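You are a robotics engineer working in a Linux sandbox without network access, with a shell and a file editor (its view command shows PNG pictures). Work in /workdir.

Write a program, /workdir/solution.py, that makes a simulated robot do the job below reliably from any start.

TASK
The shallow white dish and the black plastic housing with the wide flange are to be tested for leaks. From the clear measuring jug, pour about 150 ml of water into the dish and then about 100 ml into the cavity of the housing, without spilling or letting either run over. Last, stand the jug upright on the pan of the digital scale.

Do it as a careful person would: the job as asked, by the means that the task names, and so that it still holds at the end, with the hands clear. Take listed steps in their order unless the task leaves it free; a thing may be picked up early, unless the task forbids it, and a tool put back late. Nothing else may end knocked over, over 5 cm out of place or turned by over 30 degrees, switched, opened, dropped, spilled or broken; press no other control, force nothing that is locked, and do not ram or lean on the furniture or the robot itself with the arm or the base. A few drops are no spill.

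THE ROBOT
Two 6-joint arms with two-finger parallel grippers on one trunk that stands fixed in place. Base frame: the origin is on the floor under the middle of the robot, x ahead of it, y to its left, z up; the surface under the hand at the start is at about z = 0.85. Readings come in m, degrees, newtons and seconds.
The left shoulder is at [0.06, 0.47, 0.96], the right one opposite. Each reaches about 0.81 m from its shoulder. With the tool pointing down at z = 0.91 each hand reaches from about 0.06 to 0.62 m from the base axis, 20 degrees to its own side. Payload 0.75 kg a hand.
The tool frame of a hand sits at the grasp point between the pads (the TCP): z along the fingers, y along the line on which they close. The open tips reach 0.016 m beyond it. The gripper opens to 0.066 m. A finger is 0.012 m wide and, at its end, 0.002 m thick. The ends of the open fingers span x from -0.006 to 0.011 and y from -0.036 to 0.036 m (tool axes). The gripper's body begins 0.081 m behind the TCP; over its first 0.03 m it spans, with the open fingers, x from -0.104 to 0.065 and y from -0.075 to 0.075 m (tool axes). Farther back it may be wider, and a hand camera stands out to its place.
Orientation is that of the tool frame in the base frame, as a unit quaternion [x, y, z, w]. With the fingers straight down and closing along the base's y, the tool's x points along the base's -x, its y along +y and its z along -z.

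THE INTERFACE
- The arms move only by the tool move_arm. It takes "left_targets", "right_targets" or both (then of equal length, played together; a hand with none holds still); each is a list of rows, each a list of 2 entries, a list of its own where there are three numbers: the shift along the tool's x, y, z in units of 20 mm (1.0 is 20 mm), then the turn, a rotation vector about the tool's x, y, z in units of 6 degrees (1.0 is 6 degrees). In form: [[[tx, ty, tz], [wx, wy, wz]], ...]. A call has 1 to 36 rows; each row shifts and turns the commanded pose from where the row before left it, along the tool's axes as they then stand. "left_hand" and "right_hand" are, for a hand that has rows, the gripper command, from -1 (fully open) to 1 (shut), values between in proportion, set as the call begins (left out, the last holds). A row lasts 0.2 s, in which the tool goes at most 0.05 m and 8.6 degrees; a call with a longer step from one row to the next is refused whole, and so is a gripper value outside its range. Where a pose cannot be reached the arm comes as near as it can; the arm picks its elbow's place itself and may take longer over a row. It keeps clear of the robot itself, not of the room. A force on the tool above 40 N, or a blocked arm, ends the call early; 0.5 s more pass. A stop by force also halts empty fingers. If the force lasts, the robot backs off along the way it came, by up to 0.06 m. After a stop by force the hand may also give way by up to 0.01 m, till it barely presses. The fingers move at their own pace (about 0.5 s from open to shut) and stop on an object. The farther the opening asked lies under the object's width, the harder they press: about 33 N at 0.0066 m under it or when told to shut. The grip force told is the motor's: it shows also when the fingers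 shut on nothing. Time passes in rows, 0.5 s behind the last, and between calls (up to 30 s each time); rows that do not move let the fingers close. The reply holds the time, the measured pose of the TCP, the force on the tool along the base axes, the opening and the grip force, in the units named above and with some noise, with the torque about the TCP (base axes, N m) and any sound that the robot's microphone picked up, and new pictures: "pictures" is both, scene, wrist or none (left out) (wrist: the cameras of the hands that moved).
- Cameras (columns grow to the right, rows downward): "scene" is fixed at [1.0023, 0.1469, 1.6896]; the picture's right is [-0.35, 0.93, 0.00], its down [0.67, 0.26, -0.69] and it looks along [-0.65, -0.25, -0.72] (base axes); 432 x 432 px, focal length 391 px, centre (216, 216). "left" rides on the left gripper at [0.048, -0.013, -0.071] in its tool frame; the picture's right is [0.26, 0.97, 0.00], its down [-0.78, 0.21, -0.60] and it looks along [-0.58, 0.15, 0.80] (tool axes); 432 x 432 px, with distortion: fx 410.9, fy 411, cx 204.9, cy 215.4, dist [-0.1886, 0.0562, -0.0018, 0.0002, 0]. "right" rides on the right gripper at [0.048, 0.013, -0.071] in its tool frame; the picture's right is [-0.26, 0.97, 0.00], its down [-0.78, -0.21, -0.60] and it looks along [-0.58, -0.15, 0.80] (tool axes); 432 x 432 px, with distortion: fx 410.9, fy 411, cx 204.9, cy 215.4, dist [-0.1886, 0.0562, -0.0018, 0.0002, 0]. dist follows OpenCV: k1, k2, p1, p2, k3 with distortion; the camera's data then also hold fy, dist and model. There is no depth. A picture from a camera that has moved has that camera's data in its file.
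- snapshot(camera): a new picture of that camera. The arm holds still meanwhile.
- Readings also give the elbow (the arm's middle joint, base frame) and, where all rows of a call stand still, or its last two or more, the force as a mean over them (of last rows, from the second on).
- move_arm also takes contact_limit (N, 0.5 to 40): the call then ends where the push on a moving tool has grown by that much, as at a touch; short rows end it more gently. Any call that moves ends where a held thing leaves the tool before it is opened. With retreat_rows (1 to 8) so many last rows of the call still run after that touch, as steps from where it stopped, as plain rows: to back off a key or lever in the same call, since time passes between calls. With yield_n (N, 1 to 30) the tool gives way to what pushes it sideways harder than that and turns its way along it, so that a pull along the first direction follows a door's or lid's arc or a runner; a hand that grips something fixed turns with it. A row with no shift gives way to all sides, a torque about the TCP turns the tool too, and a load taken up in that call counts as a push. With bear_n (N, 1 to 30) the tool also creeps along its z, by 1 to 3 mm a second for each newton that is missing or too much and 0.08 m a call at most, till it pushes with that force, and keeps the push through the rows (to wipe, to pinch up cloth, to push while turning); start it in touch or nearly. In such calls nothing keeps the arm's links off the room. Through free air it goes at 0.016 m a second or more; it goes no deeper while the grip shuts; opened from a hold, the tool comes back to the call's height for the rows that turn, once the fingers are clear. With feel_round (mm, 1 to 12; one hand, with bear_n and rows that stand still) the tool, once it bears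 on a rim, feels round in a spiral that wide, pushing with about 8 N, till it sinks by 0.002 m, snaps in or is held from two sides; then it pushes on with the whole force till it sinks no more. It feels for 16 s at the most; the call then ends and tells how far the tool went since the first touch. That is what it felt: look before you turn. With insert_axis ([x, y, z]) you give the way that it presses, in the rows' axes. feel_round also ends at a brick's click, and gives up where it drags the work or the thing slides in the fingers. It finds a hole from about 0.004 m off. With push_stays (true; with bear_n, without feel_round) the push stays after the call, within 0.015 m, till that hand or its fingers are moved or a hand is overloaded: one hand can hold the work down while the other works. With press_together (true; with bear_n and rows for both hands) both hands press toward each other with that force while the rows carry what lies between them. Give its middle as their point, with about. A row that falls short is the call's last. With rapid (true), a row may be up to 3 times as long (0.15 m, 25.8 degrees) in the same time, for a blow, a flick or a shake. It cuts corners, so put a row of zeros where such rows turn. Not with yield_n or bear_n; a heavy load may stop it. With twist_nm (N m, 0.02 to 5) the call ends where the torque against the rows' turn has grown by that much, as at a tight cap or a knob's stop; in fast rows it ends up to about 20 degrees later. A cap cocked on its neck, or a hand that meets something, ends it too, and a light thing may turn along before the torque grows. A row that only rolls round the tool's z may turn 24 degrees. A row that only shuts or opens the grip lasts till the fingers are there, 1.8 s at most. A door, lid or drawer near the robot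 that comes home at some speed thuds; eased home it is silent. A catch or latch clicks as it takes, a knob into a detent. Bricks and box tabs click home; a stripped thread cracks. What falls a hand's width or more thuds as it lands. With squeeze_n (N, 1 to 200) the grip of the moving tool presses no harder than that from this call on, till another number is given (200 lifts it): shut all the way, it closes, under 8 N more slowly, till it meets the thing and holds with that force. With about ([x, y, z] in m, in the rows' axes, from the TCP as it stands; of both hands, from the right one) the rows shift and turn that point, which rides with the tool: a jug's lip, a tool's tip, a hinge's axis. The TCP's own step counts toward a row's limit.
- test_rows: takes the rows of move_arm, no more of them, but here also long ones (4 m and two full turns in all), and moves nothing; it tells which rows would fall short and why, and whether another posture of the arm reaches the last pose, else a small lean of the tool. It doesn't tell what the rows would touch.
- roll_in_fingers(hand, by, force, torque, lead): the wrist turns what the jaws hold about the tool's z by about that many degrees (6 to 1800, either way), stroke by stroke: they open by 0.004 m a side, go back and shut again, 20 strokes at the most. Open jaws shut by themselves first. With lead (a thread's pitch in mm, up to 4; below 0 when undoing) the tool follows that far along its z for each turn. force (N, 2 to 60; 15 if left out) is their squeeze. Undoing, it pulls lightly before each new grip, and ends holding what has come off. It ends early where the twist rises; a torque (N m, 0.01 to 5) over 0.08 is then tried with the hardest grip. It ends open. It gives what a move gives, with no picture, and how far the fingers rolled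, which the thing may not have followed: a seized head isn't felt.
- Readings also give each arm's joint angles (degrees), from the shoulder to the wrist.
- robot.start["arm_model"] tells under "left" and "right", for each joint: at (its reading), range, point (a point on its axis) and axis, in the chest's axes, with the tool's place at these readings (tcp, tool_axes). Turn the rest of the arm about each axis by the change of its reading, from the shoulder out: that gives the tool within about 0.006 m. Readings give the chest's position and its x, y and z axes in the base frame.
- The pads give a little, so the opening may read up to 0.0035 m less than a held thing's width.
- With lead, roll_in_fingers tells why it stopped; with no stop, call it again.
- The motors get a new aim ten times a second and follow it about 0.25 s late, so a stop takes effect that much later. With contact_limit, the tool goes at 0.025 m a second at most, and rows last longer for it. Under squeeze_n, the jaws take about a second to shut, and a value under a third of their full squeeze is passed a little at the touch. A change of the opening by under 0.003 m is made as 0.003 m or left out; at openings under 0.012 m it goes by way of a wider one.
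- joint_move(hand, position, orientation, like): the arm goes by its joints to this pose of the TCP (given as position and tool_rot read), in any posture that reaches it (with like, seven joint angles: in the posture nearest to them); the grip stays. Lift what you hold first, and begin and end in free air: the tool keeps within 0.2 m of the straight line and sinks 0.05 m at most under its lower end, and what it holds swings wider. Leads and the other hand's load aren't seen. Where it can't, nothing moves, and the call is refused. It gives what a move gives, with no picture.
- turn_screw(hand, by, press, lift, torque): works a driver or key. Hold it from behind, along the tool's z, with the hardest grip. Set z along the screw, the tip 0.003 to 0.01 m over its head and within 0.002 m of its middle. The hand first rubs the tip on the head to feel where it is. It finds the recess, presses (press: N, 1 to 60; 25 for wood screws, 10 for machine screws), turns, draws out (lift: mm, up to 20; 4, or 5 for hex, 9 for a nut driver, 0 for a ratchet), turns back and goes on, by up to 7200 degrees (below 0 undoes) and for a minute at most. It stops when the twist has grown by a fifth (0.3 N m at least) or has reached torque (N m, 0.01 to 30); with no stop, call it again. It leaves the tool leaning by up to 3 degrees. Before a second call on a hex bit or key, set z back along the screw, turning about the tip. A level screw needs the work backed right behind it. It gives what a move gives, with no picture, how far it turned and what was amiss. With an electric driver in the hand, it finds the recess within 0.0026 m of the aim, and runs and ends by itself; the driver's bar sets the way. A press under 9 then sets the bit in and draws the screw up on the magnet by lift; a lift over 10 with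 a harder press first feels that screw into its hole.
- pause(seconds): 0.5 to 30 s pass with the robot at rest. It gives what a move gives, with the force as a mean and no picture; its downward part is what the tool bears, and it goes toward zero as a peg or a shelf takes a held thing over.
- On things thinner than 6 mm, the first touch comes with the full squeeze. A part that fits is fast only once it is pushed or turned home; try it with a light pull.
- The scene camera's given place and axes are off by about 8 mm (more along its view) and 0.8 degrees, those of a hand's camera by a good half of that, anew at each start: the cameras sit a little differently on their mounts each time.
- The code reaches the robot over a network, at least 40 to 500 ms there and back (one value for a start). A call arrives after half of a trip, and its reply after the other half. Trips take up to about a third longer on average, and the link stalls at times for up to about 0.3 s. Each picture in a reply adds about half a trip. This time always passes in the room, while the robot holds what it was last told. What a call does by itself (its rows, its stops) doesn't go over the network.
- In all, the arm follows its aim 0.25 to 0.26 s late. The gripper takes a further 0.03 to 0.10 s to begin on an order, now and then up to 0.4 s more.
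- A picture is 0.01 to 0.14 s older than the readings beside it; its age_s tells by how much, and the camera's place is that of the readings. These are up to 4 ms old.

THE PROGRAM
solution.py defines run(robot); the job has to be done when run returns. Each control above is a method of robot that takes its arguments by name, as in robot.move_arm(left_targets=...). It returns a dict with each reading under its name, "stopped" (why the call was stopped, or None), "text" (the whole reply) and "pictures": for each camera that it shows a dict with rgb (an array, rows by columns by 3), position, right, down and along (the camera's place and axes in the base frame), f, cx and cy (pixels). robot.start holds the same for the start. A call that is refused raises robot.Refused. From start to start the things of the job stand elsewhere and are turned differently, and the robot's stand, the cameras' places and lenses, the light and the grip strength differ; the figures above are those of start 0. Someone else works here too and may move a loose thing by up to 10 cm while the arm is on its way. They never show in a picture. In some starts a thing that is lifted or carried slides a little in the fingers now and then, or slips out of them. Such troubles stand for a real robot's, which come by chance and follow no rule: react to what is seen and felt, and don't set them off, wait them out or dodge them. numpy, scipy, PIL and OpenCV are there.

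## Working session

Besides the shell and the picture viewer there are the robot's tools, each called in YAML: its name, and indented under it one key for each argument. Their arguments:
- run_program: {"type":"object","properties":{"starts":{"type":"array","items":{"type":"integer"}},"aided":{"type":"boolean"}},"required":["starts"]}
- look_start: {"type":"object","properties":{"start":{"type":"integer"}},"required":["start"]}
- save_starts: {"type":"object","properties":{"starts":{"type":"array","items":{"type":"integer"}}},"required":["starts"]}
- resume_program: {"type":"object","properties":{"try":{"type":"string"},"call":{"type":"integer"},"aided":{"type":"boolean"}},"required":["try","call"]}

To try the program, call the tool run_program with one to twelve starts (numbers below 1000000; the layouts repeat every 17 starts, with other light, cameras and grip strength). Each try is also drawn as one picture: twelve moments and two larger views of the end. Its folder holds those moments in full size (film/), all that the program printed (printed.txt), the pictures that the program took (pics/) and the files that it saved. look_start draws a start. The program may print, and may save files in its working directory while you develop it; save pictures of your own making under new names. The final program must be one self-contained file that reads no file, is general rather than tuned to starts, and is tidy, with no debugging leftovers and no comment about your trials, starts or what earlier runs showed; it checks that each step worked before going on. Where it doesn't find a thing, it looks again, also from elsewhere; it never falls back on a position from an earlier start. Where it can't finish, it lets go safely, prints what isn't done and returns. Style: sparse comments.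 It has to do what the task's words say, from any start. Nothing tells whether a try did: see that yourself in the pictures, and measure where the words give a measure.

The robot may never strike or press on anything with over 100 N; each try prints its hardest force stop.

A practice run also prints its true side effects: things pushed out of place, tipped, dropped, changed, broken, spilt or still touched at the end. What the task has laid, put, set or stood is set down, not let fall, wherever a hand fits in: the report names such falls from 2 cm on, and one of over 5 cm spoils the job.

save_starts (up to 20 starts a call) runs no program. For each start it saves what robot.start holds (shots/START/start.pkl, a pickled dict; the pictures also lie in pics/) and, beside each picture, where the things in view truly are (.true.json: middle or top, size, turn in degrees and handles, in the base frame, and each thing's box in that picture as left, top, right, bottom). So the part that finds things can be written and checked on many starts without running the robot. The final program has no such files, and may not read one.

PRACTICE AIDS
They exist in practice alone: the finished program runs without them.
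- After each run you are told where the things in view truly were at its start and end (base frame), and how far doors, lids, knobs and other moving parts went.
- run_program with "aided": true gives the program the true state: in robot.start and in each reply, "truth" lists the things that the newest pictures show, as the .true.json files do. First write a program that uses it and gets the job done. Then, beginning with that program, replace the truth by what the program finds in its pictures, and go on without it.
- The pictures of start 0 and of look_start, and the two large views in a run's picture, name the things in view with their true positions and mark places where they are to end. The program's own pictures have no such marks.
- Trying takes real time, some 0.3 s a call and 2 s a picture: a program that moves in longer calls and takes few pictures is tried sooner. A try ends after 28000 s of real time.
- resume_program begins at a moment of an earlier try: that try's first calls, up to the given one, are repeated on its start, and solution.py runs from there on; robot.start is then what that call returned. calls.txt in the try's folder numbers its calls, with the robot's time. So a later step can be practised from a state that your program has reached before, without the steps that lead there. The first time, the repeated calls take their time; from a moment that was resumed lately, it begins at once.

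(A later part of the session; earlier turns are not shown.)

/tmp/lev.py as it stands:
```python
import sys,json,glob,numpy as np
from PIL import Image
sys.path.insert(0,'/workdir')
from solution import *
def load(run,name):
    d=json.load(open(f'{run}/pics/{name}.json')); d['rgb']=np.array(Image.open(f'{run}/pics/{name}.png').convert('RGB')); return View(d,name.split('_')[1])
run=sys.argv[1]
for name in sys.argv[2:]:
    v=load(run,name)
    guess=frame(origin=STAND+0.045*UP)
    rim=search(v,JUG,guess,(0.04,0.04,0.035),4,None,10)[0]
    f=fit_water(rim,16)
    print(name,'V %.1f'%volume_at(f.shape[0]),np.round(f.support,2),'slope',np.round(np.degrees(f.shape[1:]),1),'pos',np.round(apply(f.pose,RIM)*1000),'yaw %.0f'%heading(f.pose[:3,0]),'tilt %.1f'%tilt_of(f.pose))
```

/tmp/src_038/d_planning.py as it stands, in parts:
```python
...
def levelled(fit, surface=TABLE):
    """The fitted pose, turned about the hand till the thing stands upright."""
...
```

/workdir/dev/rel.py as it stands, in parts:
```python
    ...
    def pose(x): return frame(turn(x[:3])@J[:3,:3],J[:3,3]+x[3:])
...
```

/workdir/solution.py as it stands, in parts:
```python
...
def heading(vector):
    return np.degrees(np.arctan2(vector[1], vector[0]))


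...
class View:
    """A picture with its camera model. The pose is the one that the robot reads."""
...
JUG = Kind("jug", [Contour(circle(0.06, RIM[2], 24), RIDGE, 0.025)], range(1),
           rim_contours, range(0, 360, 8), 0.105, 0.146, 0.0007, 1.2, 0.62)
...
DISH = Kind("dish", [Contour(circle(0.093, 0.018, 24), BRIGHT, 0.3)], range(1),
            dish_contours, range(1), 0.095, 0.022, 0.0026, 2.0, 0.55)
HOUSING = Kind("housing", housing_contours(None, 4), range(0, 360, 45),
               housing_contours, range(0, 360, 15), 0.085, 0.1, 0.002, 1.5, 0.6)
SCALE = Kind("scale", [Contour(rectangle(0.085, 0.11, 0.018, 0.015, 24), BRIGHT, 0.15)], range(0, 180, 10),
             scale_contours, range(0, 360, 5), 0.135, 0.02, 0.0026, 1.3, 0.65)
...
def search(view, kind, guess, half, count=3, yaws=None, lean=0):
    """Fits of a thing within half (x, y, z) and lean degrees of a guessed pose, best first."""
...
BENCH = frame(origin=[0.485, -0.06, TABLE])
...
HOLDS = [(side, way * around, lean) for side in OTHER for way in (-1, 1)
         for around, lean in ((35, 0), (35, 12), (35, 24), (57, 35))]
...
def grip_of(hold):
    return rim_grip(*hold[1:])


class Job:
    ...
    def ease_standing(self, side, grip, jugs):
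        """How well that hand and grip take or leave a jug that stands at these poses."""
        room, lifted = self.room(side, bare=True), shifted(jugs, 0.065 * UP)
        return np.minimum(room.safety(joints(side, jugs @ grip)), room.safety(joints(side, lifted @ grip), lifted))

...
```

View /workdir/runs/040_start230/film.png

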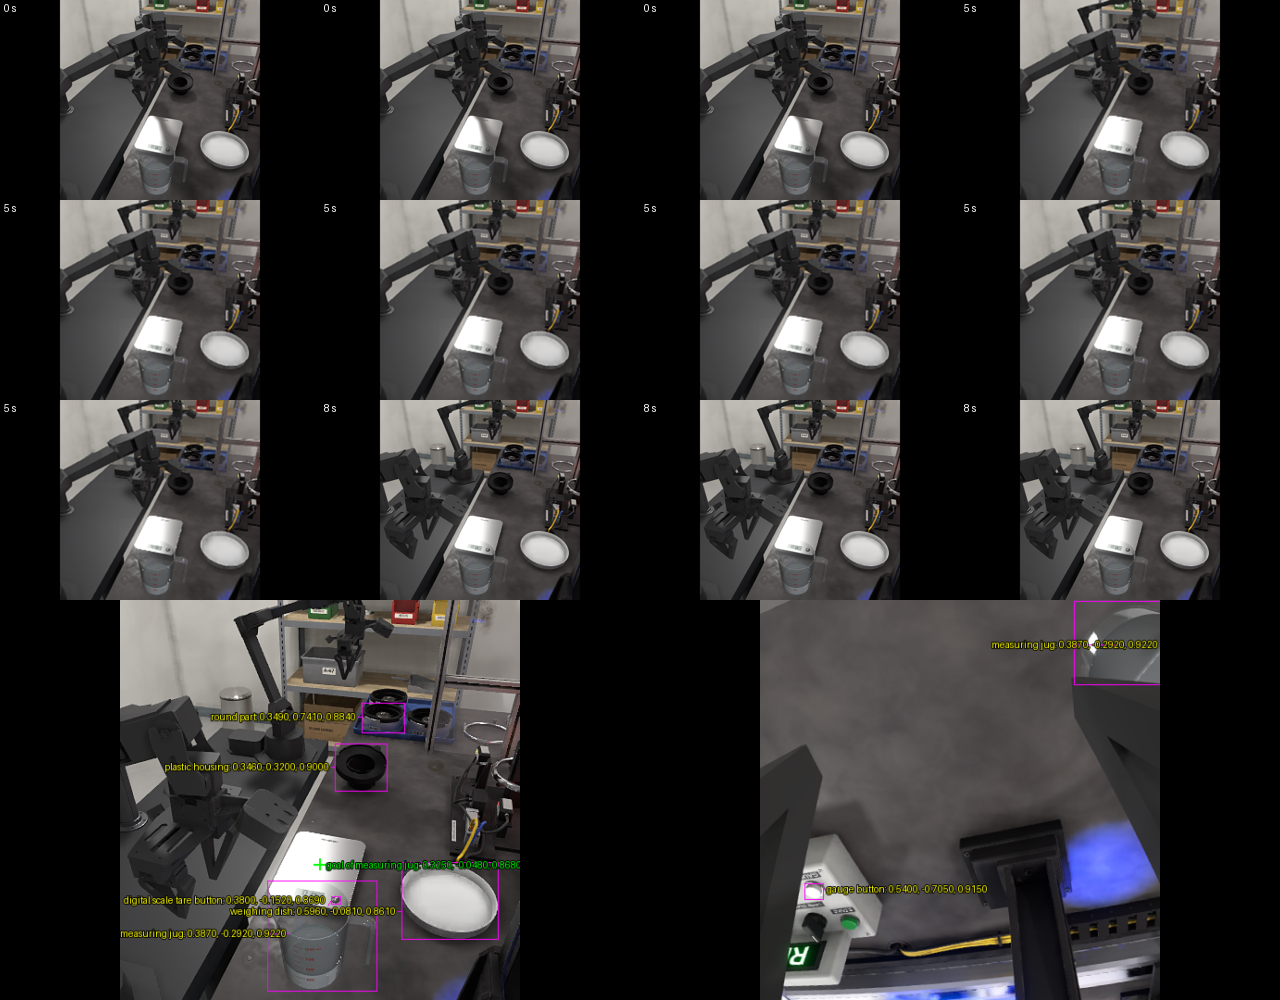

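View /workdir/runs/040_start240/film.png

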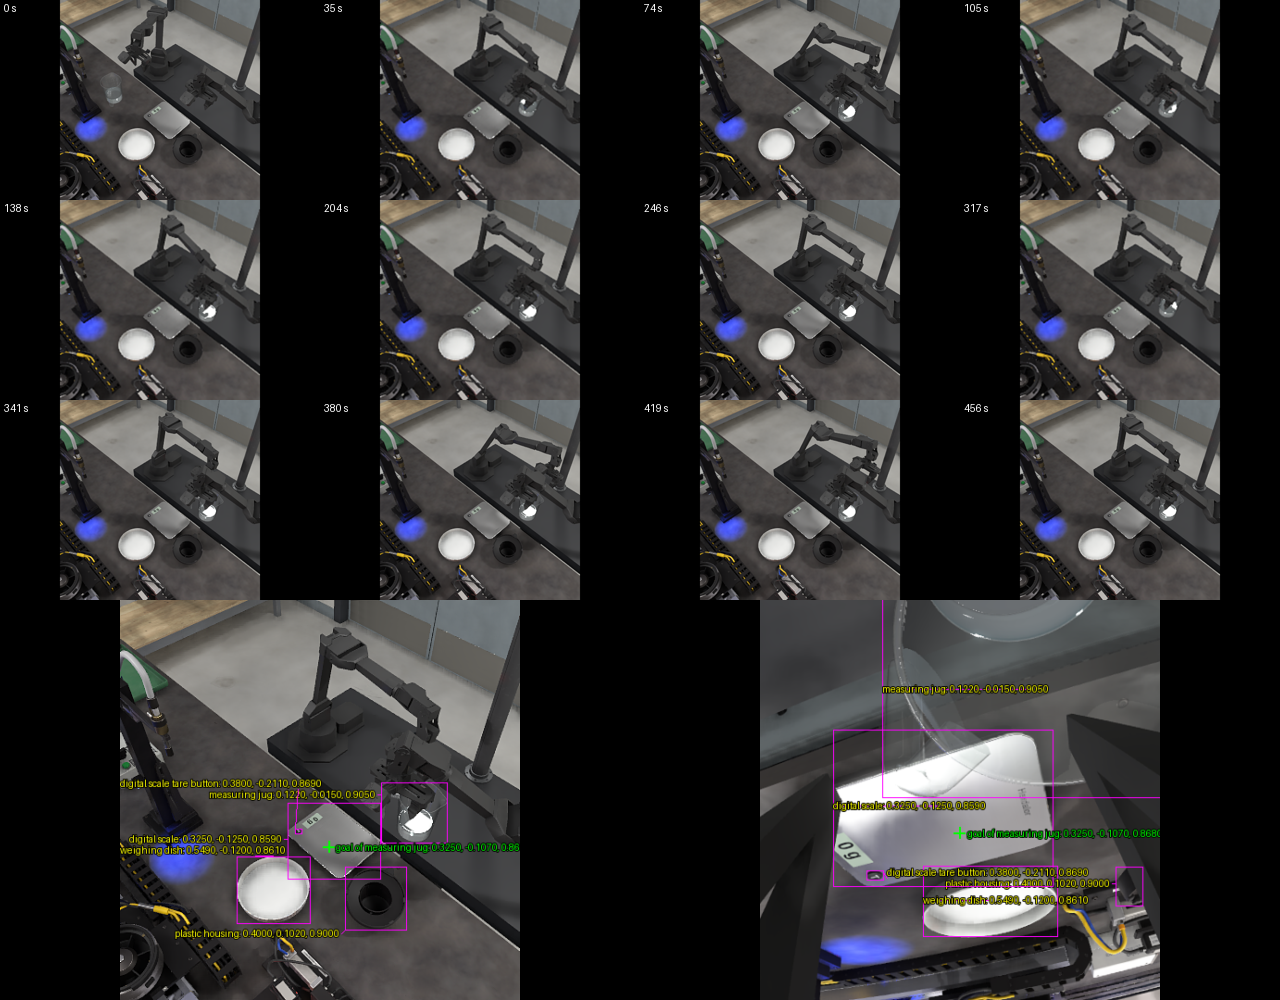

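```bash
cd /workdir; cat > /tmp/sv2.py <<'EOF'
import sys,json,glob,numpy as np
from PIL import Image
sys.path.insert(0,'/workdir')
from solution import *
np.set_printoptions(precision=3,suppress=True)
def load(run,name):
    d=json.load(open(f'{run}/pics/{name}.json')); d['rgb']=np.array(Image.open(f'{run}/pics/{name}.png').convert('RGB')); return View(d,name.split('_')[1])
run=sys.argv[1]
v=load(run,'000_scene'); print(v.pose[:3,3]*1000,v.focal)
places={}
for kind in (JUG,SCALE,DISH,HOUSING):
    F=search(v,kind,BENCH,(0.215,0.56,0))
    for f in F:
        p=levelled(f)
        print(kind.name,'q %.2f'%f.quality,f.support,'at',p[:3,3],'yaw %.0f'%heading(p[:3,0]))
    places[kind]=levelled(F[0])
job=Job.__new__(Job); job.places=places; job.hold=None
for hold in HOLDS: print(hold,'%.2f'%job.ease_standing(hold[0],grip_of(hold),places[JUG]))
EOF
python /tmp/sv2.py runs/040_start230; ls runs/040_start240/pics | grep -v scene | grep png | tr '\n' ' '; cat src/d_planning.py
```

```text
[ 502.4 -730.2 1507.1] [458. 458.]
jug q 0.75 [0.75] at [0.685 0.473 0.85 ] yaw 83
jug q 0.46 [0.46] at [0.388 0.471 0.85 ] yaw 126
jug q 0.41 [0.409] at [0.43  0.469 0.85 ] yaw 53
scale q 0.97 [1.    0.827] at [ 0.328 -0.055  0.85 ] yaw -0
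scale q 0.97 [1.    0.827] at [ 0.328 -0.055  0.85 ] yaw -0
scale q 0.57 [0.68  0.071] at [ 0.306 -0.055  0.85 ] yaw -0
dish q 0.99 [0.986] at [ 0.602 -0.067  0.85 ] yaw 9
dish q 0.99 [0.986] at [ 0.602 -0.067  0.85 ] yaw 7
dish q 0.92 [0.924] at [ 0.601 -0.074  0.85 ] yaw 3
housing q 0.90 [1.    0.809] at [0.346 0.33  0.85 ] yaw -78
housing q 0.90 [1.    0.809] at [0.346 0.33  0.85 ] yaw -78
housing q 0.90 [1.    0.804] at [0.347 0.331 0.85 ] yaw -77
('left', -35, 0) -6.60
('left', -35, 12) -6.60
('left', -35, 24) -6.60
('left', -57, 35) -6.60
('left', 35, 0) -6.60
('left', 35, 12) -6.60
('left', 35, 24) -2.17
('left', 57, 35) -2.17
('right', -35, 0) -6.60
('right', -35, 12) -6.60
('right', -35, 24) -6.60
('right', -57, 35) -6.60
('right', 35, 0) -6.60
('right', 35, 12) -6.60
('right', 35, 24) -6.60
('right', 57, 35) -6.60
000_left.png 000_right.png 003_right.png 035_right.png 040_right.png 042_right.png 076_right.png 081_right.png 102_right.png 128_right.png 152_right.png 157_right.png 177_right.png 200_right.png 205_right.png 225_right.png 247_right.png 252_right.png 

# ---------------------------------------------------------------- planning

JUG_HULL = np.vstack([circle(0.051, 0, 8), circle(0.055, 0.05, 8), circle(0.058, 0.1, 8),
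                      circle(0.06, 0.144, 8), [LIP, [0, 0, 0], [0.1, 0, 0.03], [0.1, 0, 0.13]]])
# Balls (x, y, z, radius) that cover a hand, in tool axes.
HAND_HULL = np.array([[x, y * side, z, r] for side in (1, -1) for x, y, z, r in (
    (0, 0.026, 0.008, 0.008), (0, 0.035, -0.04, 0.016), (0.04, 0.03, -0.1, 0.026),
    (0, 0.055, -0.1, 0.022), (-0.078, 0.02, -0.1, 0.028))] + [[0, 0, -0.15, 0.045]])
LINK_RADII = np.r_[HAND_HULL[:, 3], 0.045, 0.04, 0.04, 0.04, 0.05, 0.05]
PLATE = 0.833
DISPLACED = 0.1
# Boxes (low corner, high corner): the robot's base plate, the bench and the rig at its back.
FURNITURE = np.array([[[-1, -1, 0], [0.21, 1, PLATE]], [[0.22, -1, 0], [2, 1, TABLE]],
                      [[-0.14, -0.04, 0], [-0.06, 0.04, 2]], [[0.6, -0.08, 0], [2, 1, 0.9]],
                      [[0.6, 0.06, 0], [2, 1, 0.98]], [[0.66, -0.04, 0], [2, 1, 0.98]],
                      [[0.745, -1, 0], [2, 1, 0.95]], [[0.585, -0.7, 0], [0.75, -0.45, 2]],
                      [[0.64, -0.7, 1.14], [0.8, -0.25, 2]]])


def arm_hull(side, q):
    elbow, wrist, tool = links(side, q)
    rest = [wrist + share * (elbow - wrist) for share in (0, 0.25, 0.5, 0.75, 1)]
    rest.append((elbow + SHOULDER[side]) / 2)
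    return np.concatenate([apply(tool, HAND_HULL[:, :3]), np.stack(rest, -2)], -2)


class Room:
    """What an arm must keep clear of: furniture, drums (x, y, radius, top) and balls."""

    def __init__(self, side, drums, balls):
        self.side, self.drums, self.balls = side, drums, balls

    def gap(self, points, radii, wider):
        x, y, z = np.moveaxis(points.astype(np.float32), -1, 0)
        gaps = []
        for cx, cy, radius, top in self.drums:
            aside = np.hypot(x - cx, y - cy) - radius
            gaps.append(np.maximum(np.minimum(aside, np.maximum(aside - wider, radii + 0.015)), z - top))
        for low, high in FURNITURE:
            beyond = [np.maximum(a - v, v - b) for v, a, b in zip((x, y, z), low, high)]
            gaps.append(np.maximum(np.maximum(beyond[0], beyond[1]), beyond[2]))
        gaps += [np.sqrt((x - cx) ** 2 + (y - cy) ** 2 + (z - cz) ** 2) - radius - 0.02
                 for cx, cy, cz, radius in self.balls]
        return (np.min(gaps, 0) - radii).min(-1)

    def safety(self, q, jug=None, wider=0.0):
        """1 with room to spare, under 0 where a posture is barred. Drums may have moved by wider."""
        gap = self.gap(arm_hull(self.side, np.nan_to_num(q)), LINK_RADII, wider)
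        if jug is not None:
            gap = np.minimum(gap, self.gap(apply(jug, JUG_HULL), 0.0, wider))
        return np.minimum(np.minimum(leeway(q, jug is not None) / 15, gap / 0.03), 1)

    def safety_along(self, tools, jug=None, wider=0.0):
        """The same for runs of tool poses, which must not make a joint jump."""
        q = joints(self.side, tools)
        jumps = np.nan_to_num(np.abs(np.diff(q, axis=-2, prepend=q[..., :1, :]))).max(-1)
        return np.minimum(self.safety(q, jug, wider), (60 - jumps) / 15)


def bezier(corners, share):
    s = share[:, None]
    return np.hstack([(1 - s) ** 3, 3 * s * (1 - s) ** 2, 3 * s * s * (1 - s), s ** 3]) @ corners


def route(start, goals, spread, safety):
    """Corners of a smooth, safe and short curve from start to one of the goals, or None."""
    random, share = np.random.default_rng(0), np.linspace(0, 1, 31)
    best, lowest = None, np.inf
    for goal in goals:
        straight = centre = np.linspace(start, goal, 4)
        for width in (0, 1.0, 0.7, 0.4):
            corners = np.repeat(centre[None], 80 if width else 1, 0)
            corners[1:, 1:3] += random.normal(size=corners[1:, 1:3].shape) * spread * width
            safe = safety(bezier(corners, share))
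            lack = np.minimum(safe[0, [0, -1]] - 0.25, 0)
            floor = 0.15 + np.minimum(lack[0] * (1 - share / 0.4), lack[1] * (1 - (1 - share) / 0.4)).clip(None, 0)
            detour = norm((corners - straight) / spread, axis=(1, 2))
            cost = np.mean((1 - safe) ** 2, 1) + 0.02 * detour + 5 * np.maximum(floor - safe, 0).max(1)
            index = np.argmin(cost)
            centre = corners[index]
            total = cost[index] + 0.03 * norm((goal - start) / spread)
            if np.all(safe[index] > floor) and total < lowest:
                best, lowest = centre, total
            if np.mean((1 - safe[index]) ** 2) < 0.03 and np.all(safe[index] > floor):
                break
    return best


def paced(poses_at, speed, turning):
    """Poses along a curve, a row apart, that start and end gently."""
    share = np.linspace(0, 1, 101)
    poses = poses_at(share)
    steps = inv(poses[:-1]) @ poses[1:]
    rows = np.maximum(norm(steps[:, :3, 3], axis=1) / speed,
                      np.degrees(norm(turn_of(steps[:, :3, :3]), axis=1)) / turning)
    rows = np.r_[0, np.cumsum(rows + 1e-6)]
    count = int(rows[-1]) + 4
    ramp = np.minimum(np.minimum(np.arange(1, count + 1), np.arange(count, 0, -1)), 4)
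    return poses_at(np.interp(np.cumsum(ramp) / ramp.sum() * rows[-1], rows, share))


def jug_at(state):
    """Jug poses from x and y of the rim's middle, the foot's lowest z, yaw, roll and tilt."""
    x, y, low, yaw, roll, tilt = np.moveaxis(state, -1, 0)
    rotation = rot_z(yaw) @ rot_x(roll) @ rot_y(-tilt)
    top = rotation @ RIM
    dip = 0.051 * norm(rotation[..., 2, :2], axis=-1)
    return frame(rotation, np.stack([x - top[..., 0], y - top[..., 1], low + dip], -1))


def state_of(jug):
    yaw, roll, pitch = Rotation.from_matrix(jug[:3, :3]).as_euler("ZXY", degrees=True)
    return np.r_[apply(jug, RIM)[:2], jug[2, 3] - 0.051 * norm(jug[2, :2]), yaw, roll, -pitch]


def rim_grip(around, lean):
    """The tool in the jug's axes as it pinches the wall beside the handle, leaning toward the spout."""
    side = np.sign(around)
    rotation = rot_z(around) @ rot_y(4.3) @ rot_x(-side * lean) @ rot_z(-90 * side) @ DOWN
    middle = rot_z(around) @ [0.0568, 0, 0.123]
    return frame(rotation, middle + (0.022 / np.cos(np.radians(lean)) - 0.016) * rotation[:, 2])


def finger_height(fits, grip):
    """How far above its place in that grip the inner finger shows on the fitted jug's wall."""
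    inward = unit(grip[:3, 1] * np.sign(-grip[:3, 1] @ grip[:3, 3]))
    finger = frame(np.c_[np.cross(inward, grip[:3, 2]), -grip[:3, 2], inward], apply(grip, [0, 0, 0.016]))
    cells = grid(around(28, 1.5), np.arange(-0.035, 0.042, 0.0015), around(12, 4))
    poses = frame(rot_z(cells[:, 0]), np.outer(cells[:, 1], [0, 0, 1])) @ finger @ frame(rot_z(cells[:, 2]))
    scores = np.mean([scan(fit.view, FINGER, fit.pose @ poses, 1) for fit in fits], 0)
    return cells[np.argmax(scores), 1] if scores.max() > 0.42 else 0.0


def aimed(side, eye, target, roll):
    """Tool poses that put the hand's camera at eye, looking at target."""
    along = unit(target - eye)
    down = unit([0, 0, 1] - along * along[..., 2:])
    axes = np.stack([np.cross(down, along), down, along], -1)
    return frame(axes @ rot_z(roll), eye) @ inv(CAMERA[side])


def unhidden(eyes, points, centres, radii):
    """Whether each point shows to an eye past the balls."""
    rays, balls = points - eyes[..., None, :], centres - eyes[..., None, :]
    dots, lengths = rays @ np.swapaxes(balls, -1, -2), np.sum(rays ** 2, -1)[..., None]
    share = np.clip(dots / lengths, 0, 1)
    return np.all(np.sum(balls ** 2, -1)[..., None, :] + share * (share * lengths - 2 * dots) > radii ** 2, -1)


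def in_sight(lens, tools, points, balls=np.zeros((0, 4))):
    """For each tool pose, the share of the points that its camera sees past the fingers and the balls."""
    cameras = tools @ CAMERA[lens.camera]
    row, col, _ = lens.pixels(lens.project(apply(inv(cameras), points)))
    shown = np.clip(cv2.distanceTransform(lens.free, cv2.DIST_L2, 3)[row, col] / 35, 0, 1)
    return np.mean(shown * unhidden(cameras[:, :3, 3], points, balls[:, :3], balls[:, 3]), 1)


def lip_shows(eyes, jugs, hulls):
    """From 0 to 1, how well the lip shows past the arm that holds the jug and past the jug's own wall."""
    ahead = np.sum(unit(eyes - apply(jugs, LIP)) * jugs[..., :3, 2], -1)
    return unhidden(eyes, apply(jugs, NEAR_LIP), hulls, LINK_RADII + 0.015).mean(-1) * np.clip(0.5 + 2.5 * ahead, 0, 1)


def levelled(fit, surface=TABLE):
    """The fitted pose, turned about the hand till the thing stands upright."""
    if fit.view.camera == "scene":
        eye, middle = fit.view.pose[:3, 3], fit.pose[:3, 3]
        return frame(rot_z(heading(fit.pose[:3, 0])), eye + (middle - eye) * (eye[2] - surface) / (eye - middle)[2])
    hand = (fit.view.pose @ inv(CAMERA[fit.view.camera]))[:3, 3]
    return frame(turn(np.cross(fit.pose[:3, 2], [0, 0, 1])), hand) @ shifted(fit.pose, -hand)


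def plumb(fit):
    """The fitted jug, turned till its water lies level."""
    normal = fit.pose[:3, :3] @ unit([-fit.shape[1], -fit.shape[2], 1])
    return frame(turn(np.cross(normal, [0, 0, 1])) @ fit.pose[:3, :3], fit.pose[:3, 3])


# ---------------------------------------------------------------- pouring

# Millilitres that stay in the jug at a tilt, in degrees.
TILTS = np.array([45, 50, 55.5, 58.5, 61.5, 64.5, 67.5, 70.5, 73.5, 76.5, 79.5, 82.5, 86])
KEPT = np.array([632, 523, 392, 322, 258, 203, 156, 115, 83, 56, 34, 17, 0])


def tilt_for(volume):
    return np.interp(-volume, -KEPT, TILTS)


@dataclass
class Vessel:
    """A thing to pour into: the lip stays lead short of its mouth, the jug's wall clear above its top.

    The first water shows in it early by some degrees, before the tilt at which the level would stay.
    """
    kind: Kind
    amount: float
    lead: float
    overhang: float
    clear: float
    leeways: tuple
    headroom: float
    pace: float
    early: float

    def poses(self, mouth, course, tilts):
        tilts = np.asarray(tilts, float)
        sin, cos = np.sin(np.radians(tilts)), np.cos(np.radians(tilts))
        dip = np.maximum(LIP[2] * cos - 0.02 * sin, 0.01) * np.minimum(self.overhang / (LIP[2] * sin), 1)
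        lip = mouth - self.lead * toward(course) + np.multiply.outer(self.kind.top + self.clear + dip, [0, 0, 1])
        rotation = rot_z(course + 180) @ rot_y(-tilts)
        return frame(rotation, lip - rotation @ LIP)


@dataclass
class Plan:
    """The spot to pour at and the course, the way that the spout points."""
    mouth: np.ndarray
    course: float
    merit: float


VESSELS = (Vessel(DISH, 150, 0.028, 0.2, 0.028, (0, 0.02, 0.035, 0.048), 0.0, 0.3, 0.45),
           Vessel(HOUSING, 100, 0.023, 0.065, 0.012, (0,), 0.03, 0.25, 0.25))
```

```bash
cd /workdir; python - <<'EOF'
from PIL import Image
import glob
names=['035','040','042','076','081','102','128','152','157']
im=Image.new('RGB',(432*3,432*3))
for i,n in enumerate(names):
    im.paste(Image.open(f'runs/040_start240/pics/{n}_right.png'),(432*(i%3),432*(i//3)))
im.save('/tmp/a.png')
EOF
python /tmp/lev.py runs/040_start240 035_right 040_right 042_right 076_right 081_right 102_right 128_right 152_right 157_right; cat src/b_vision.py; nproc
```

```text
035_right V 17.9 [0.52 0.57 0.59 0.14] slope [ -4.8 -10.9] pos [ 124.   37. 1041.] yaw 51 tilt 14.8
040_right V 289.1 [0.84 0.   0.78 1.  ] slope [-9.9 11.2] pos [ 1.490e+02 -1.000e+00  1.043e+03] yaw 55 tilt 11.3
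042_right V 294.3 [0.64 0.   0.93 0.67] slope [0.6 0.3] pos [124.  -6. 974.] yaw -60 tilt 2.3
076_right V 304.2 [0.75 1.   1.   0.67] slope [-1.1 -0.2] pos [119.  -3. 975.] yaw -62 tilt 2.2
081_right V -6.1 [0.88 0.89 0.5  0.  ] slope [24.   0.2] pos [ 163.    3. 1058.] yaw 156 tilt 12.9
102_right V 296.4 [0.56 0.   0.9  0.75] slope [ 3.  -3.8] pos [113.  -5. 976.] yaw 108 tilt 3.2
128_right V 51.4 [0.47 0.67 0.69 0.  ] slope [15.3 11.2] pos [ 127.   37. 1038.] yaw -148 tilt 15.3
152_right V 304.3 [0.75 0.81 1.   0.73] slope [-1.1 -0.3] pos [118.  -4. 975.] yaw -62 tilt 2.2
157_right V 73.8 [0.77 0.5  0.55 0.  ] slope [17.5 10.3] pos [ 149.    6. 1062.] yaw 127 tilt 12.8
# ---------------------------------------------------------------- pictures

# Contours: a bright line, or the edge of something bright, dark, or bright apart from thin glints.
RIDGE, BRIGHT, DARK, MATT = range(4)
DIRECTIONS = 16

# Where a hand's open fingers stand in its own picture.
FINGERS = {
    "right": [[(0, 215), (70, 165), (95, 215), (60, 432), (0, 432)],
              [(335, 105), (432, 120), (432, 370), (335, 165)]],
    "left": [[(0, 120), (85, 98), (85, 160), (0, 340)],
             [(345, 160), (432, 222), (432, 432), (360, 432), (320, 205)]],
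}


class View:
    """A picture with its camera model. The pose is the one that the robot reads."""

    def __init__(self, picture, camera, shrink=1):
        self.picture, self.camera = picture, camera
        self.pose = frame(camera_axes(picture["right"], picture["down"], picture["along"]),
                          picture["position"])
        self.focal = np.array([picture["f"], picture.get("fy", picture["f"])]) / shrink
        self.centre = np.array([picture["cx"], picture["cy"]]) / shrink - 0.5
        self.dist = np.asarray(picture.get("dist", np.zeros(5)), float)
        gray = np.asarray(picture["rgb"], np.float32).mean(2)
        gray = cv2.resize(gray, None, fx=1 / shrink, fy=1 / shrink,
                          interpolation=cv2.INTER_AREA if shrink >= 1 else cv2.INTER_LINEAR)
        self.gray = np.log(gray + 0.25 * np.median(gray) + 3)
        self.matt = cv2.morphologyEx(self.gray, cv2.MORPH_OPEN, disc(2))
        self.free = np.zeros(gray.shape, np.uint8)
        self.free[3:-3, 3:-3] = 1
        for outline in FINGERS.get(camera, []):
            cv2.fillPoly(self.free, [np.divide(outline, shrink).astype(np.int32)], 0)
        self._strips, self._maps = {}, {}

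    def scaled(self, pixel, away):
        """The picture resampled so that a pixel is about that wide at that distance."""
        wanted = pixel * self.picture["f"] / away
        return View(self.picture, self.camera, min((0.5, 0.75, 1, 1.5, 2), key=lambda k: abs(np.log(k / wanted))))

    def locate(self, points):
        return self.project(apply(inv(self.pose), points))

    def project(self, points):
        depth = np.maximum(points[..., 2], 1e-3)
        x, y = points[..., 0] / depth, points[..., 1] / depth
        r2 = np.minimum(x * x + y * y, 1.5)
        k1, k2, p1, p2, k3 = self.dist
        gain = 1 + r2 * (k1 + r2 * (k2 + r2 * k3))
        return np.stack([x * gain + 2 * p1 * x * y + p2 * (r2 + 2 * x * x),
                         y * gain + p1 * (r2 + 2 * y * y) + 2 * p2 * x * y], -1) * self.focal + self.centre

    def pixels(self, uv):
        """Rows, columns and whether the scene can be seen there."""
        height, width = self.free.shape
        col = np.clip(np.rint(uv[..., 0]), 0, width - 1).astype(int)
        row = np.clip(np.rint(uv[..., 1]), 0, height - 1).astype(int)
        return row, col, self.free[row, col] > 0

    def outline(self, points, tangents):
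        """Picture points, tangents and outward normals of a loop given in camera axes."""
        uv = self.project(points)
        along = unit(self.project(points + 1e-4 * tangents) - uv)
        return uv, along, np.stack([-along[..., 1], along[..., 0]], -1)

    def strip(self, direction, offset):
        """Brightness averaged along a short line that lies offset pixels out in that direction."""
        if direction >= DIRECTIONS // 2:
            direction, offset = direction - DIRECTIONS // 2, -offset
        if (direction, offset) not in self._strips:
            y, x = np.mgrid[-6:7, -6:7].astype(np.float32)
            c, s = toward(360 * direction / DIRECTIONS)[:2]
            kernel = np.exp(-0.5 * ((c * x + s * y - offset) / 0.9) ** 2 - 0.5 * ((c * y - s * x) / 2.8) ** 2)
            self._strips[direction, offset] = cv2.filter2D(self.gray, -1, kernel / kernel.sum())
        return self._strips[direction, offset]

    def evidence(self, kind, contrast, slack):
        """For each direction, how much each pixel looks like a contour of that kind."""
        if (kind, contrast, slack) not in self._maps:
            if kind == RIDGE:
                maps = [self.strip(d, 0) - np.maximum(self.strip(d, -3), self.strip(d, 3)) for d in range(DIRECTIONS)]
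            else:
                maps = [polarised(self.strip(d, -1.5) - self.strip(d, 1.5), kind) for d in range(DIRECTIONS)]
            maps = np.maximum(maps, 0)
            maps = np.maximum(maps - np.roll(maps, DIRECTIONS // 4, 0), 0) * (maps >= 0.75 * maps.max(0))
            maps = maps / (maps + contrast)
            maps = np.array([cv2.dilate(m, disc(slack)) for m in maps])
            self._maps[kind, contrast, slack] = maps - cv2.blur(maps.mean(0), (21, 21))
        return self._maps[kind, contrast, slack]


def disc(radius):
    return cv2.getStructuringElement(cv2.MORPH_ELLIPSE, (2 * radius + 1,) * 2)


def polarised(step, kind):
    return -step if kind == DARK else step


class Contour:
    """The shown part of a loop that runs anticlockwise round what is bright or dark."""

    def __init__(self, loop, kind, contrast, shown=slice(None)):
        self.points = loop[shown]
        self.tangents = unit(np.roll(loop, -1, 0) - np.roll(loop, 1, 0))[shown]
        self.kind, self.contrast = kind, contrast


def scan(view, contours, poses, slack=3):
    """Score the contours at many poses (base frame) at once."""
    if len(poses) > 8000:
        return np.concatenate([scan(view, contours, poses[i:i + 8000], slack) for i in range(0, len(poses), 8000)])
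    poses = (inv(view.pose) @ poses).astype(np.float32)
    total, seen, whole = 0, 0, 0
    for contour in contours:
        uv, _, normal = view.outline(apply(poses, contour.points),
                                     contour.tangents @ np.swapaxes(poses[..., :3, :3], -1, -2))
        direction = np.rint(np.arctan2(normal[..., 1], normal[..., 0]) * DIRECTIONS / (2 * np.pi))
        row, col, visible = view.pixels(uv)
        value = view.evidence(contour.kind, contour.contrast, slack)[direction.astype(int) % DIRECTIONS, row, col]
        total, seen, whole = total + (value * visible).sum(-1), seen + visible.sum(-1), whole + len(contour.points)
    return 2 * total / (seen + whole)


def match(view, contour, pose, reach):
    """The nearest fitting edge along each point's normal: place, normal, trust, visibility, offset."""
    uv, along, normal = view.outline(apply(pose, contour.points), contour.tangents @ pose[:3, :3].T)
    offsets = np.arange(-reach - 6, reach + 6.01, 0.5)
    grid = (uv[:, None, None] + offsets[None, :, None, None] * normal[:, None, None]
            + np.arange(-2.5, 2.6, 1.25)[None, None, :, None] * along[:, None, None])
    picture = view.matt if contour.kind == MATT else view.gray
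    profile = map_coordinates(picture, [grid[..., 1], grid[..., 0]], order=1, mode="nearest").mean(2)
    if contour.kind == RIDGE:
        profile = gaussian_filter1d(profile, 1.8, axis=1)
        contrast = profile - np.maximum(np.roll(profile, 7, 1), np.roll(profile, -7, 1))
        sharp = 2 * profile - np.roll(profile, 4, 1) - np.roll(profile, -4, 1)
    else:
        sharp = contrast = polarised(-5 * gaussian_filter1d(profile, 1.8, axis=1, order=1), contour.kind)
    peak = (sharp >= np.roll(sharp, 1, 1)) & (sharp > np.roll(sharp, -1, 1)) & (np.abs(offsets) <= reach)
    strength = np.maximum(contrast, 0) * peak
    strength = strength / (strength + contour.contrast)
    best = np.argmax(strength * np.exp(-0.4 * (offsets / reach) ** 2), 1).clip(1, len(offsets) - 2)
    index = np.arange(len(uv))
    before, at, after = (sharp[index, best + k] for k in (-1, 0, 1))
    offset = offsets[best] + np.clip(0.25 * (after - before) / np.maximum(2 * at - before - after, 1e-9), -0.25, 0.25)
    visible = view.pixels(uv)[2]
    trust = np.clip((strength[index, best] - 0.2) / 0.3, 0, 1) * visible
    return uv + offset[:, None] * normal, normal, trust, visible, offset


@dataclass
class Sighting:
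    """A fitted thing. Its pose is in the base frame as the camera's own arm reads it."""
    view: View
    pose: np.ndarray
    shape: np.ndarray
    support: np.ndarray
    quality: float


def refine(view, model, pose, prior, tilt_sd, height_sd=0.05, yaw_sd=30.0, shape=(), shape_sd=(),
           reaches=(6, 4, 3, 2, 1.5), tolerance=1.1):
    """Fit the pose and the shape numbers of model(eye, *shape) to the picture's edges."""
    to_camera = inv(view.pose)
    shape = first = np.array(shape, float)
    sd = np.r_[np.radians([tilt_sd, tilt_sd, yaw_sd]), 0.05, 0.05, height_sd, shape_sd]

    def moved(step):
        return frame(turn(step[:3]) @ pose[:3, :3], pose[:3, 3] + step[3:6]), shape + step[6:]

    for reach in reaches:
        eye = apply(inv(pose), view.pose[:3, 3])
        contours = model(eye, *shape)
        found = [match(view, contour, to_camera @ pose, reach) for contour in contours]
        targets, normals, weights = (np.concatenate([f[k] for f in found]) for k in range(3))

        def misfit(step):
            at, numbers = moved(step)
            points = np.vstack([c.points for c in (model(eye, *numbers) if step[6:].any() else contours)])
            return np.sum((view.project(apply(to_camera @ at, points)) - targets) * normals, 1)

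        step = np.zeros(len(sd))
        error = misfit(step)
        slopes = np.array([(misfit(1e-5 * axis) - error) / 1e-5 for axis in np.eye(len(sd))]).T
        strain = np.r_[turn_of(pose[:3, :3] @ prior[:3, :3].T), pose[:3, 3] - prior[:3, 3], shape - first]
        for softness in (1.0, 0.6, 0.4, 0.3, 0.3):
            robust = weights / (1 + ((error + slopes @ step) / (softness * reach + 0.3)) ** 2) ** 2
            information = slopes.T @ (robust[:, None] * slopes) + np.diag(sd ** -2.0)
            step = -np.linalg.solve(information, slopes.T @ (robust * error) + strain / sd ** 2)
        pose, shape = moved(step)
    support, seen, sizes = [], [], []
    for contour in model(apply(inv(pose), view.pose[:3, 3]), *shape):
        _, _, trust, visible, offset = match(view, contour, to_camera @ pose, tolerance + 1.5)
        support.append(trust @ (np.abs(offset) < tolerance) / max(visible.sum(), 1))
        seen.append(visible.sum())
        sizes.append(len(visible))
    quality = np.average(support, weights=sizes) * np.sqrt(sum(seen) / sum(sizes))
    return Sighting(view, pose, shape, np.array(support), quality)


def grid(*axes):
    return np.stack(np.meshgrid(*axes, indexing="ij"), -1).reshape(-1, len(axes))


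def around(half, step):
    count = int(np.ceil(half / step - 1e-9))
    return step * np.arange(-count, count + 1)


def peaks(scores, places, count, apart):
    """Indices of the best scores that lie apart from each other."""
    scores, chosen = scores.copy(), []
    while len(chosen) < count and np.isfinite(scores.max()):
        chosen.append(np.argmax(scores))
        scores[norm(places - places[chosen[-1]], axis=1) < apart] = -np.inf
    return chosen
2
```

View /tmp/a.png

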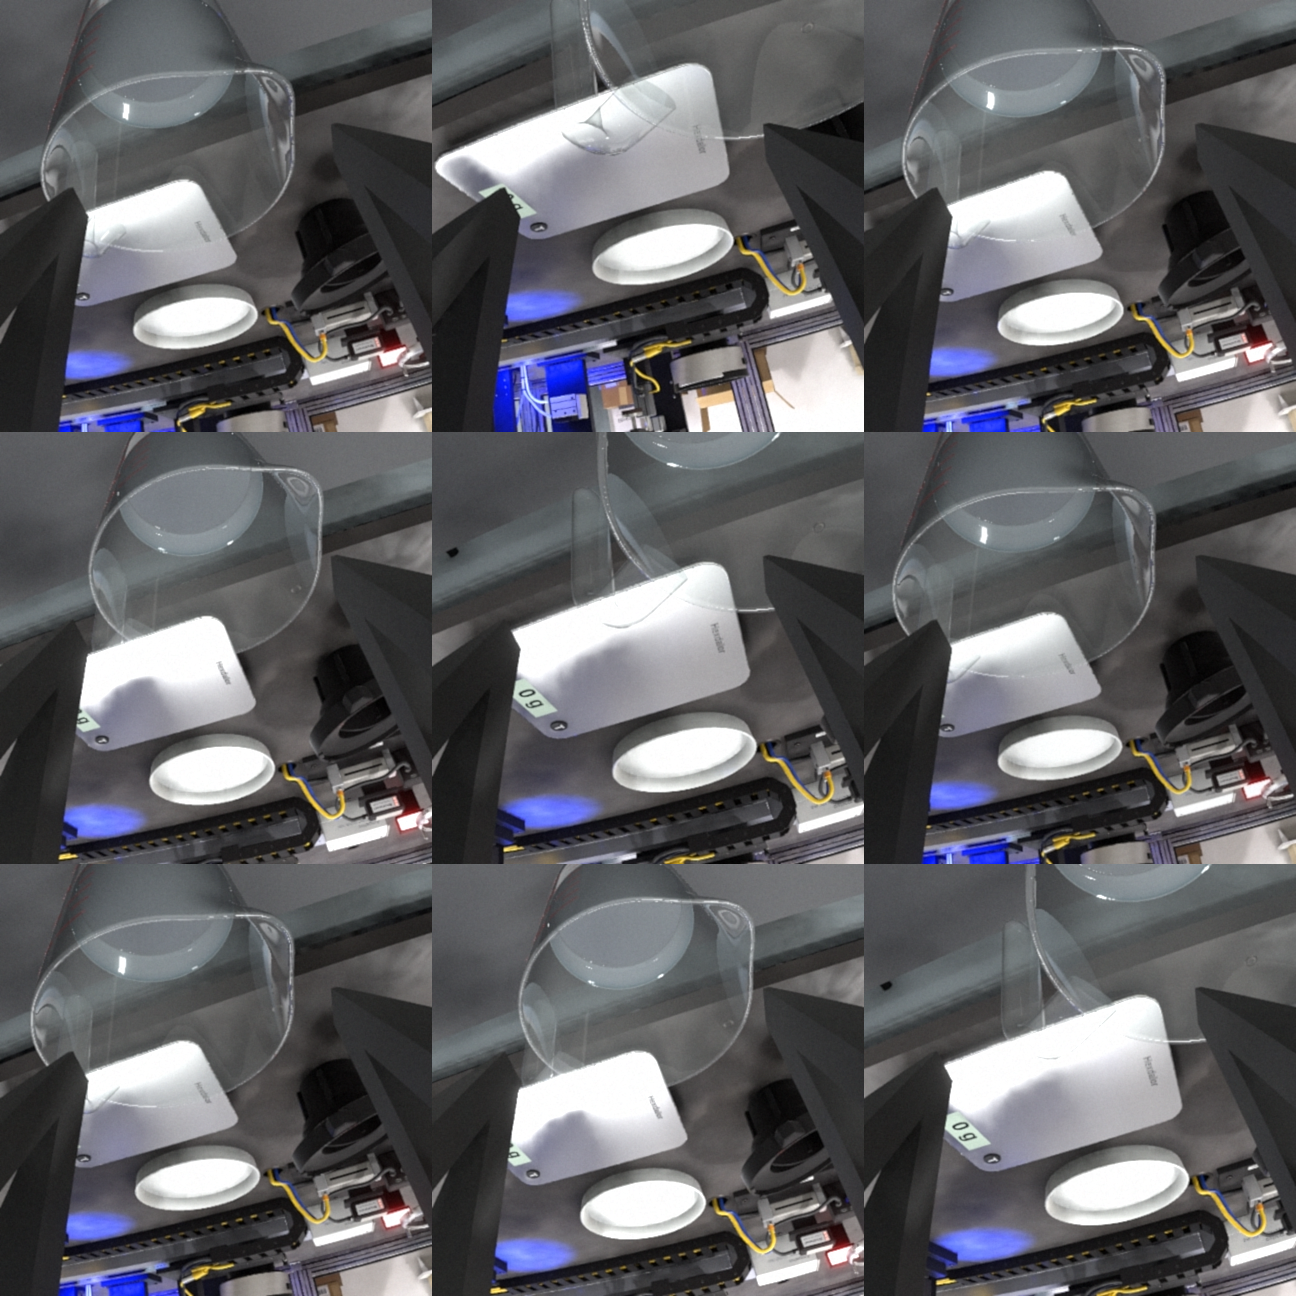

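```bash
cd /workdir; cat src/a_geometry.py src/c_arms.py; cat runs/040_start240/pics/000_left.json; ls shots | tr '\n' ' '
```

```text
"""Pour 150 ml into the dish and 100 ml into the housing, then stand the jug on the scale."""
from dataclasses import dataclass, replace
from itertools import combinations

import cv2
import numpy as np
from scipy.ndimage import gaussian_filter1d, map_coordinates
from scipy.spatial.transform import Rotation

inv = np.linalg.inv
norm = np.linalg.norm

TABLE = 0.85


# ---------------------------------------------------------------- geometry

def turn(vector):
    return Rotation.from_rotvec(np.asarray(vector, float)).as_matrix()


def turn_of(rotation):
    return Rotation.from_matrix(rotation).as_rotvec()


def about_axis(axis, degrees):
    c, s = np.cos(np.radians(degrees)), np.sin(np.radians(degrees))
    i, j = (axis + 1) % 3, (axis + 2) % 3
    rotation = np.zeros(np.shape(degrees) + (3, 3))
    rotation[..., axis, axis] = 1
    rotation[..., i, i], rotation[..., i, j], rotation[..., j, i], rotation[..., j, j] = c, -s, s, c
    return rotation


def rot_x(degrees):
    return about_axis(0, degrees)


def rot_y(degrees):
    return about_axis(1, degrees)


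def rot_z(degrees):
    return about_axis(2, degrees)


def frame(rotation=np.eye(3), origin=(0, 0, 0)):
    pose = np.zeros(np.broadcast_shapes(np.shape(rotation)[:-2], np.shape(origin)[:-1]) + (4, 4))
    pose[..., :3, :3], pose[..., :3, 3], pose[..., 3, 3] = rotation, origin, 1
    return pose


def apply(pose, points):
    origin = pose[..., :3, 3] if np.ndim(points) == 1 else pose[..., None, :3, 3]
    return np.asarray(points) @ np.swapaxes(pose[..., :3, :3], -1, -2) + origin


def shifted(pose, shift):
    return frame(pose[..., :3, :3], pose[..., :3, 3] + shift)


def unit(vectors):
    vectors = np.asarray(vectors, float)
    return vectors / np.maximum(norm(vectors, axis=-1, keepdims=True), 1e-12)


def wrap(degrees):
    return (degrees + 180) % 360 - 180


def heading(vector):
    return np.degrees(np.arctan2(vector[1], vector[0]))


def toward(degrees):
    return rot_z(degrees)[..., 0]


def angle_between(a, b):
    return np.degrees(np.arccos(np.clip(unit(a) @ unit(b), -1, 1)))


def distance(a, b):
    """Shift (m) and turn (degrees) between two poses."""
    return norm(a[:3, 3] - b[:3, 3]), np.degrees(norm(turn_of(a[:3, :3].T @ b[:3, :3])))


def blend(a, b, share):
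    share = np.asarray(share)[..., None]
    rotation = a[:3, :3] @ turn(share * turn_of(a[:3, :3].T @ b[:3, :3]))
    return frame(rotation, a[:3, 3] + share * (b[:3, 3] - a[:3, 3]))


def mean_pose(poses):
    poses = np.array(poses)
    return frame(Rotation.from_matrix(poses[:, :3, :3]).mean().as_matrix(), poses[:, :3, 3].mean(0))


def tilt_of(pose):
    return angle_between(pose[:3, 2], [0, 0, 1])


def camera_axes(right, down, along):
    u, _, vt = np.linalg.svd(np.array([right, down, along], float).T)
    return u @ vt


def circle(radius, z, count=64):
    angle = np.linspace(0, 2 * np.pi, count, endpoint=False)
    return np.c_[radius * np.cos(angle), radius * np.sin(angle), z + 0 * angle]




# ---------------------------------------------------------------- arms

SHOULDER = {"left": np.array([0.06, 0.47, 0.96]), "right": np.array([0.06, -0.47, 0.96])}
UPPER_ARM, FOREARM, HAND, ELBOW_BEND = 0.3059, 0.3, 0.2, 11.31
LOWEST = np.array([-175, -104, 2, -175, 0, -175.0])
HIGHEST = np.array([175, 70, 178, 175, 126, 175.0])
DOWN = np.diag([-1.0, 1, -1])
CAMERA = {
    side: frame(camera_axes([0.256 * s, 0.967, 0], [-0.776, 0.206 * s, -0.596], [-0.576, 0.153 * s, 0.803]),
                [0.048, -0.013 * s, -0.071])
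    for side, s in (("left", 1), ("right", -1))}


class Failure(Exception):
    """A step could not be done."""


class Setback(Failure):
    """A step went wrong in a way that a fresh attempt may mend."""


def joints(side, poses):
    """Joint angles for tool poses, the six angles being NaN out of reach."""
    wrist = poses[..., :3, 3] - HAND * poses[..., :3, 2] - SHOULDER[side]
    out, far = norm(wrist[..., :2], axis=-1), norm(wrist, axis=-1)
    with np.errstate(invalid="ignore"):
        lift = np.arccos((UPPER_ARM ** 2 + far ** 2 - FOREARM ** 2) / (2 * UPPER_ARM * far))
        bend = np.arccos((far ** 2 - UPPER_ARM ** 2 - FOREARM ** 2) / (2 * UPPER_ARM * FOREARM))
    swing = np.degrees(np.arctan2(wrist[..., 1], wrist[..., 0]))
    upper, bend = np.degrees(np.arctan2(out, wrist[..., 2]) - lift), np.degrees(bend)
    rest = np.swapaxes(rot_z(swing) @ rot_y(upper + bend), -1, -2) @ poses[..., :3, :3]
    hand = np.degrees([np.arctan2(rest[..., 1, 2], rest[..., 0, 2]), np.arccos(np.clip(rest[..., 2, 2], -1, 1)),
                       np.arctan2(rest[..., 2, 1], -rest[..., 2, 0])])
    return np.stack([swing, upper - ELBOW_BEND, bend + ELBOW_BEND, *hand], -1)


def links(side, q):
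    """Elbow, wrist and tool pose for joint angles."""
    swing = rot_z(q[..., 0])
    forearm = swing @ rot_y(q[..., 1] + q[..., 2])
    elbow = SHOULDER[side] + UPPER_ARM * (swing @ rot_y(q[..., 1] + ELBOW_BEND))[..., 2]
    wrist = elbow + FOREARM * forearm[..., 2]
    rotation = forearm @ rot_z(q[..., 3]) @ rot_y(q[..., 4]) @ rot_z(q[..., 5])
    return elbow, wrist, frame(rotation, wrist + HAND * rotation[..., 2])


def leeway(q, loaded):
    """Degrees left before a joint's end, a straight wrist, or an elbow so stretched that friction reads as force."""
    room = np.minimum(q - LOWEST - [0, 0, 42 if loaded else 33, 0, 10, 0], HIGHEST - q)
    return np.nan_to_num(room.min(-1), nan=-99)


def strain(side, q, load, mass):
    """The shoulder's moment, in N m, over the elbow's leverage. Near 16, friction alone trips the force stop."""
    elbow, wrist, tool = links(side, q)
    parts = 0.935 * elbow + 0.375 * wrist + 0.75 * apply(tool, [0, 0, -0.12]) + mass * load
    moment = 9.81 * np.sum((parts - (2.06 + mass) * SHOULDER[side]) * toward(q[..., 0]), -1)
    return np.nan_to_num(moment / np.sin(np.radians(q[..., 2] - ELBOW_BEND)), nan=99)


def eased(a, b, speed, turning):
    """Poses from a to b, a row apart, that start and end gently."""
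    shift, angle = distance(a, b)
    count = int(np.ceil(1.5 * max(shift / speed, angle / turning, 1e-6)))
    share = np.arange(1, count + 1) / count
    return blend(a, b, share * share * (3 - 2 * share))


class Arm:
    def __init__(self, robot, side):
        self.robot, self.side = robot, side
        self.read(robot.start)
        self.aim = self.pose.copy()

    def read(self, reply):
        self.pose = frame(Rotation.from_quat(reply[self.side + "_tool_rot"]).as_matrix(),
                          reply[self.side + "_position"])
        self.width = reply[self.side + "_gripper_width"]

    def follow(self, poses, **options):
        """Command the poses, one row each."""
        poses = list(poses)
        while poses:
            rows = []
            for pose in poses[:36]:
                step = inv(self.aim) @ pose
                rows.append([(step[:3, 3] / 0.02).tolist(), (np.degrees(turn_of(step[:3, :3])) / 6).tolist()])
                self.aim = pose
            poses = poses[36:]
            reply = self.robot.move_arm(**{self.side + "_targets": rows}, **options)
            self.read(reply)
            if reply["stopped"] or "out of reach" in reply["text"]:
                self.aim = self.pose.copy()
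                raise Setback(f"the {self.side} arm was stopped ({reply['stopped'] or 'out of reach'})")

    def line(self, goal, speed=0.02, turning=5.0, **options):
        self.follow(eased(self.aim, goal, speed, turning), **options)

    def settle(self, goal, within=0.0015, degrees=0.6, tries=3):
        """Lead the soft joints until the readings agree with the goal."""
        for _ in range(tries):
            shift, angle = distance(self.pose, goal)
            if shift < within and angle < degrees:
                break
            self.line(self.aim @ inv(self.pose) @ goal, 0.008, 2.0)

    def grip(self, opening):
        self.follow([self.aim] * 4, **{self.side + "_hand": 1 - opening / 0.033})
{"position": [0.2399, 0.0293, 1.1933], "right": [-0.253, 0.9674, 0.009], "down": [0.7801, 0.1985, 0.5933], "along": [0.5722, 0.1572, -0.8049], "f": 410.9, "cx": 204.9, "cy": 215.4, "fy": 411.0, "dist": [-0.1886, 0.0562, -0.0018, 0.0002, 0], "model": "radial", "age_s": 0.019}0 1 10 11 12 13 14 15 16 17 18 19 2 3 4 5 6 7 8 9 
```

save_starts:
  starts: [240,230]

```text
shots/240: start.pkl, pics/000_scene.true.json, pics/000_right.true.json, pics/000_left.true.json
shots/230: start.pkl, pics/000_scene.true.json, pics/000_right.true.json, pics/000_left.true.json
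```

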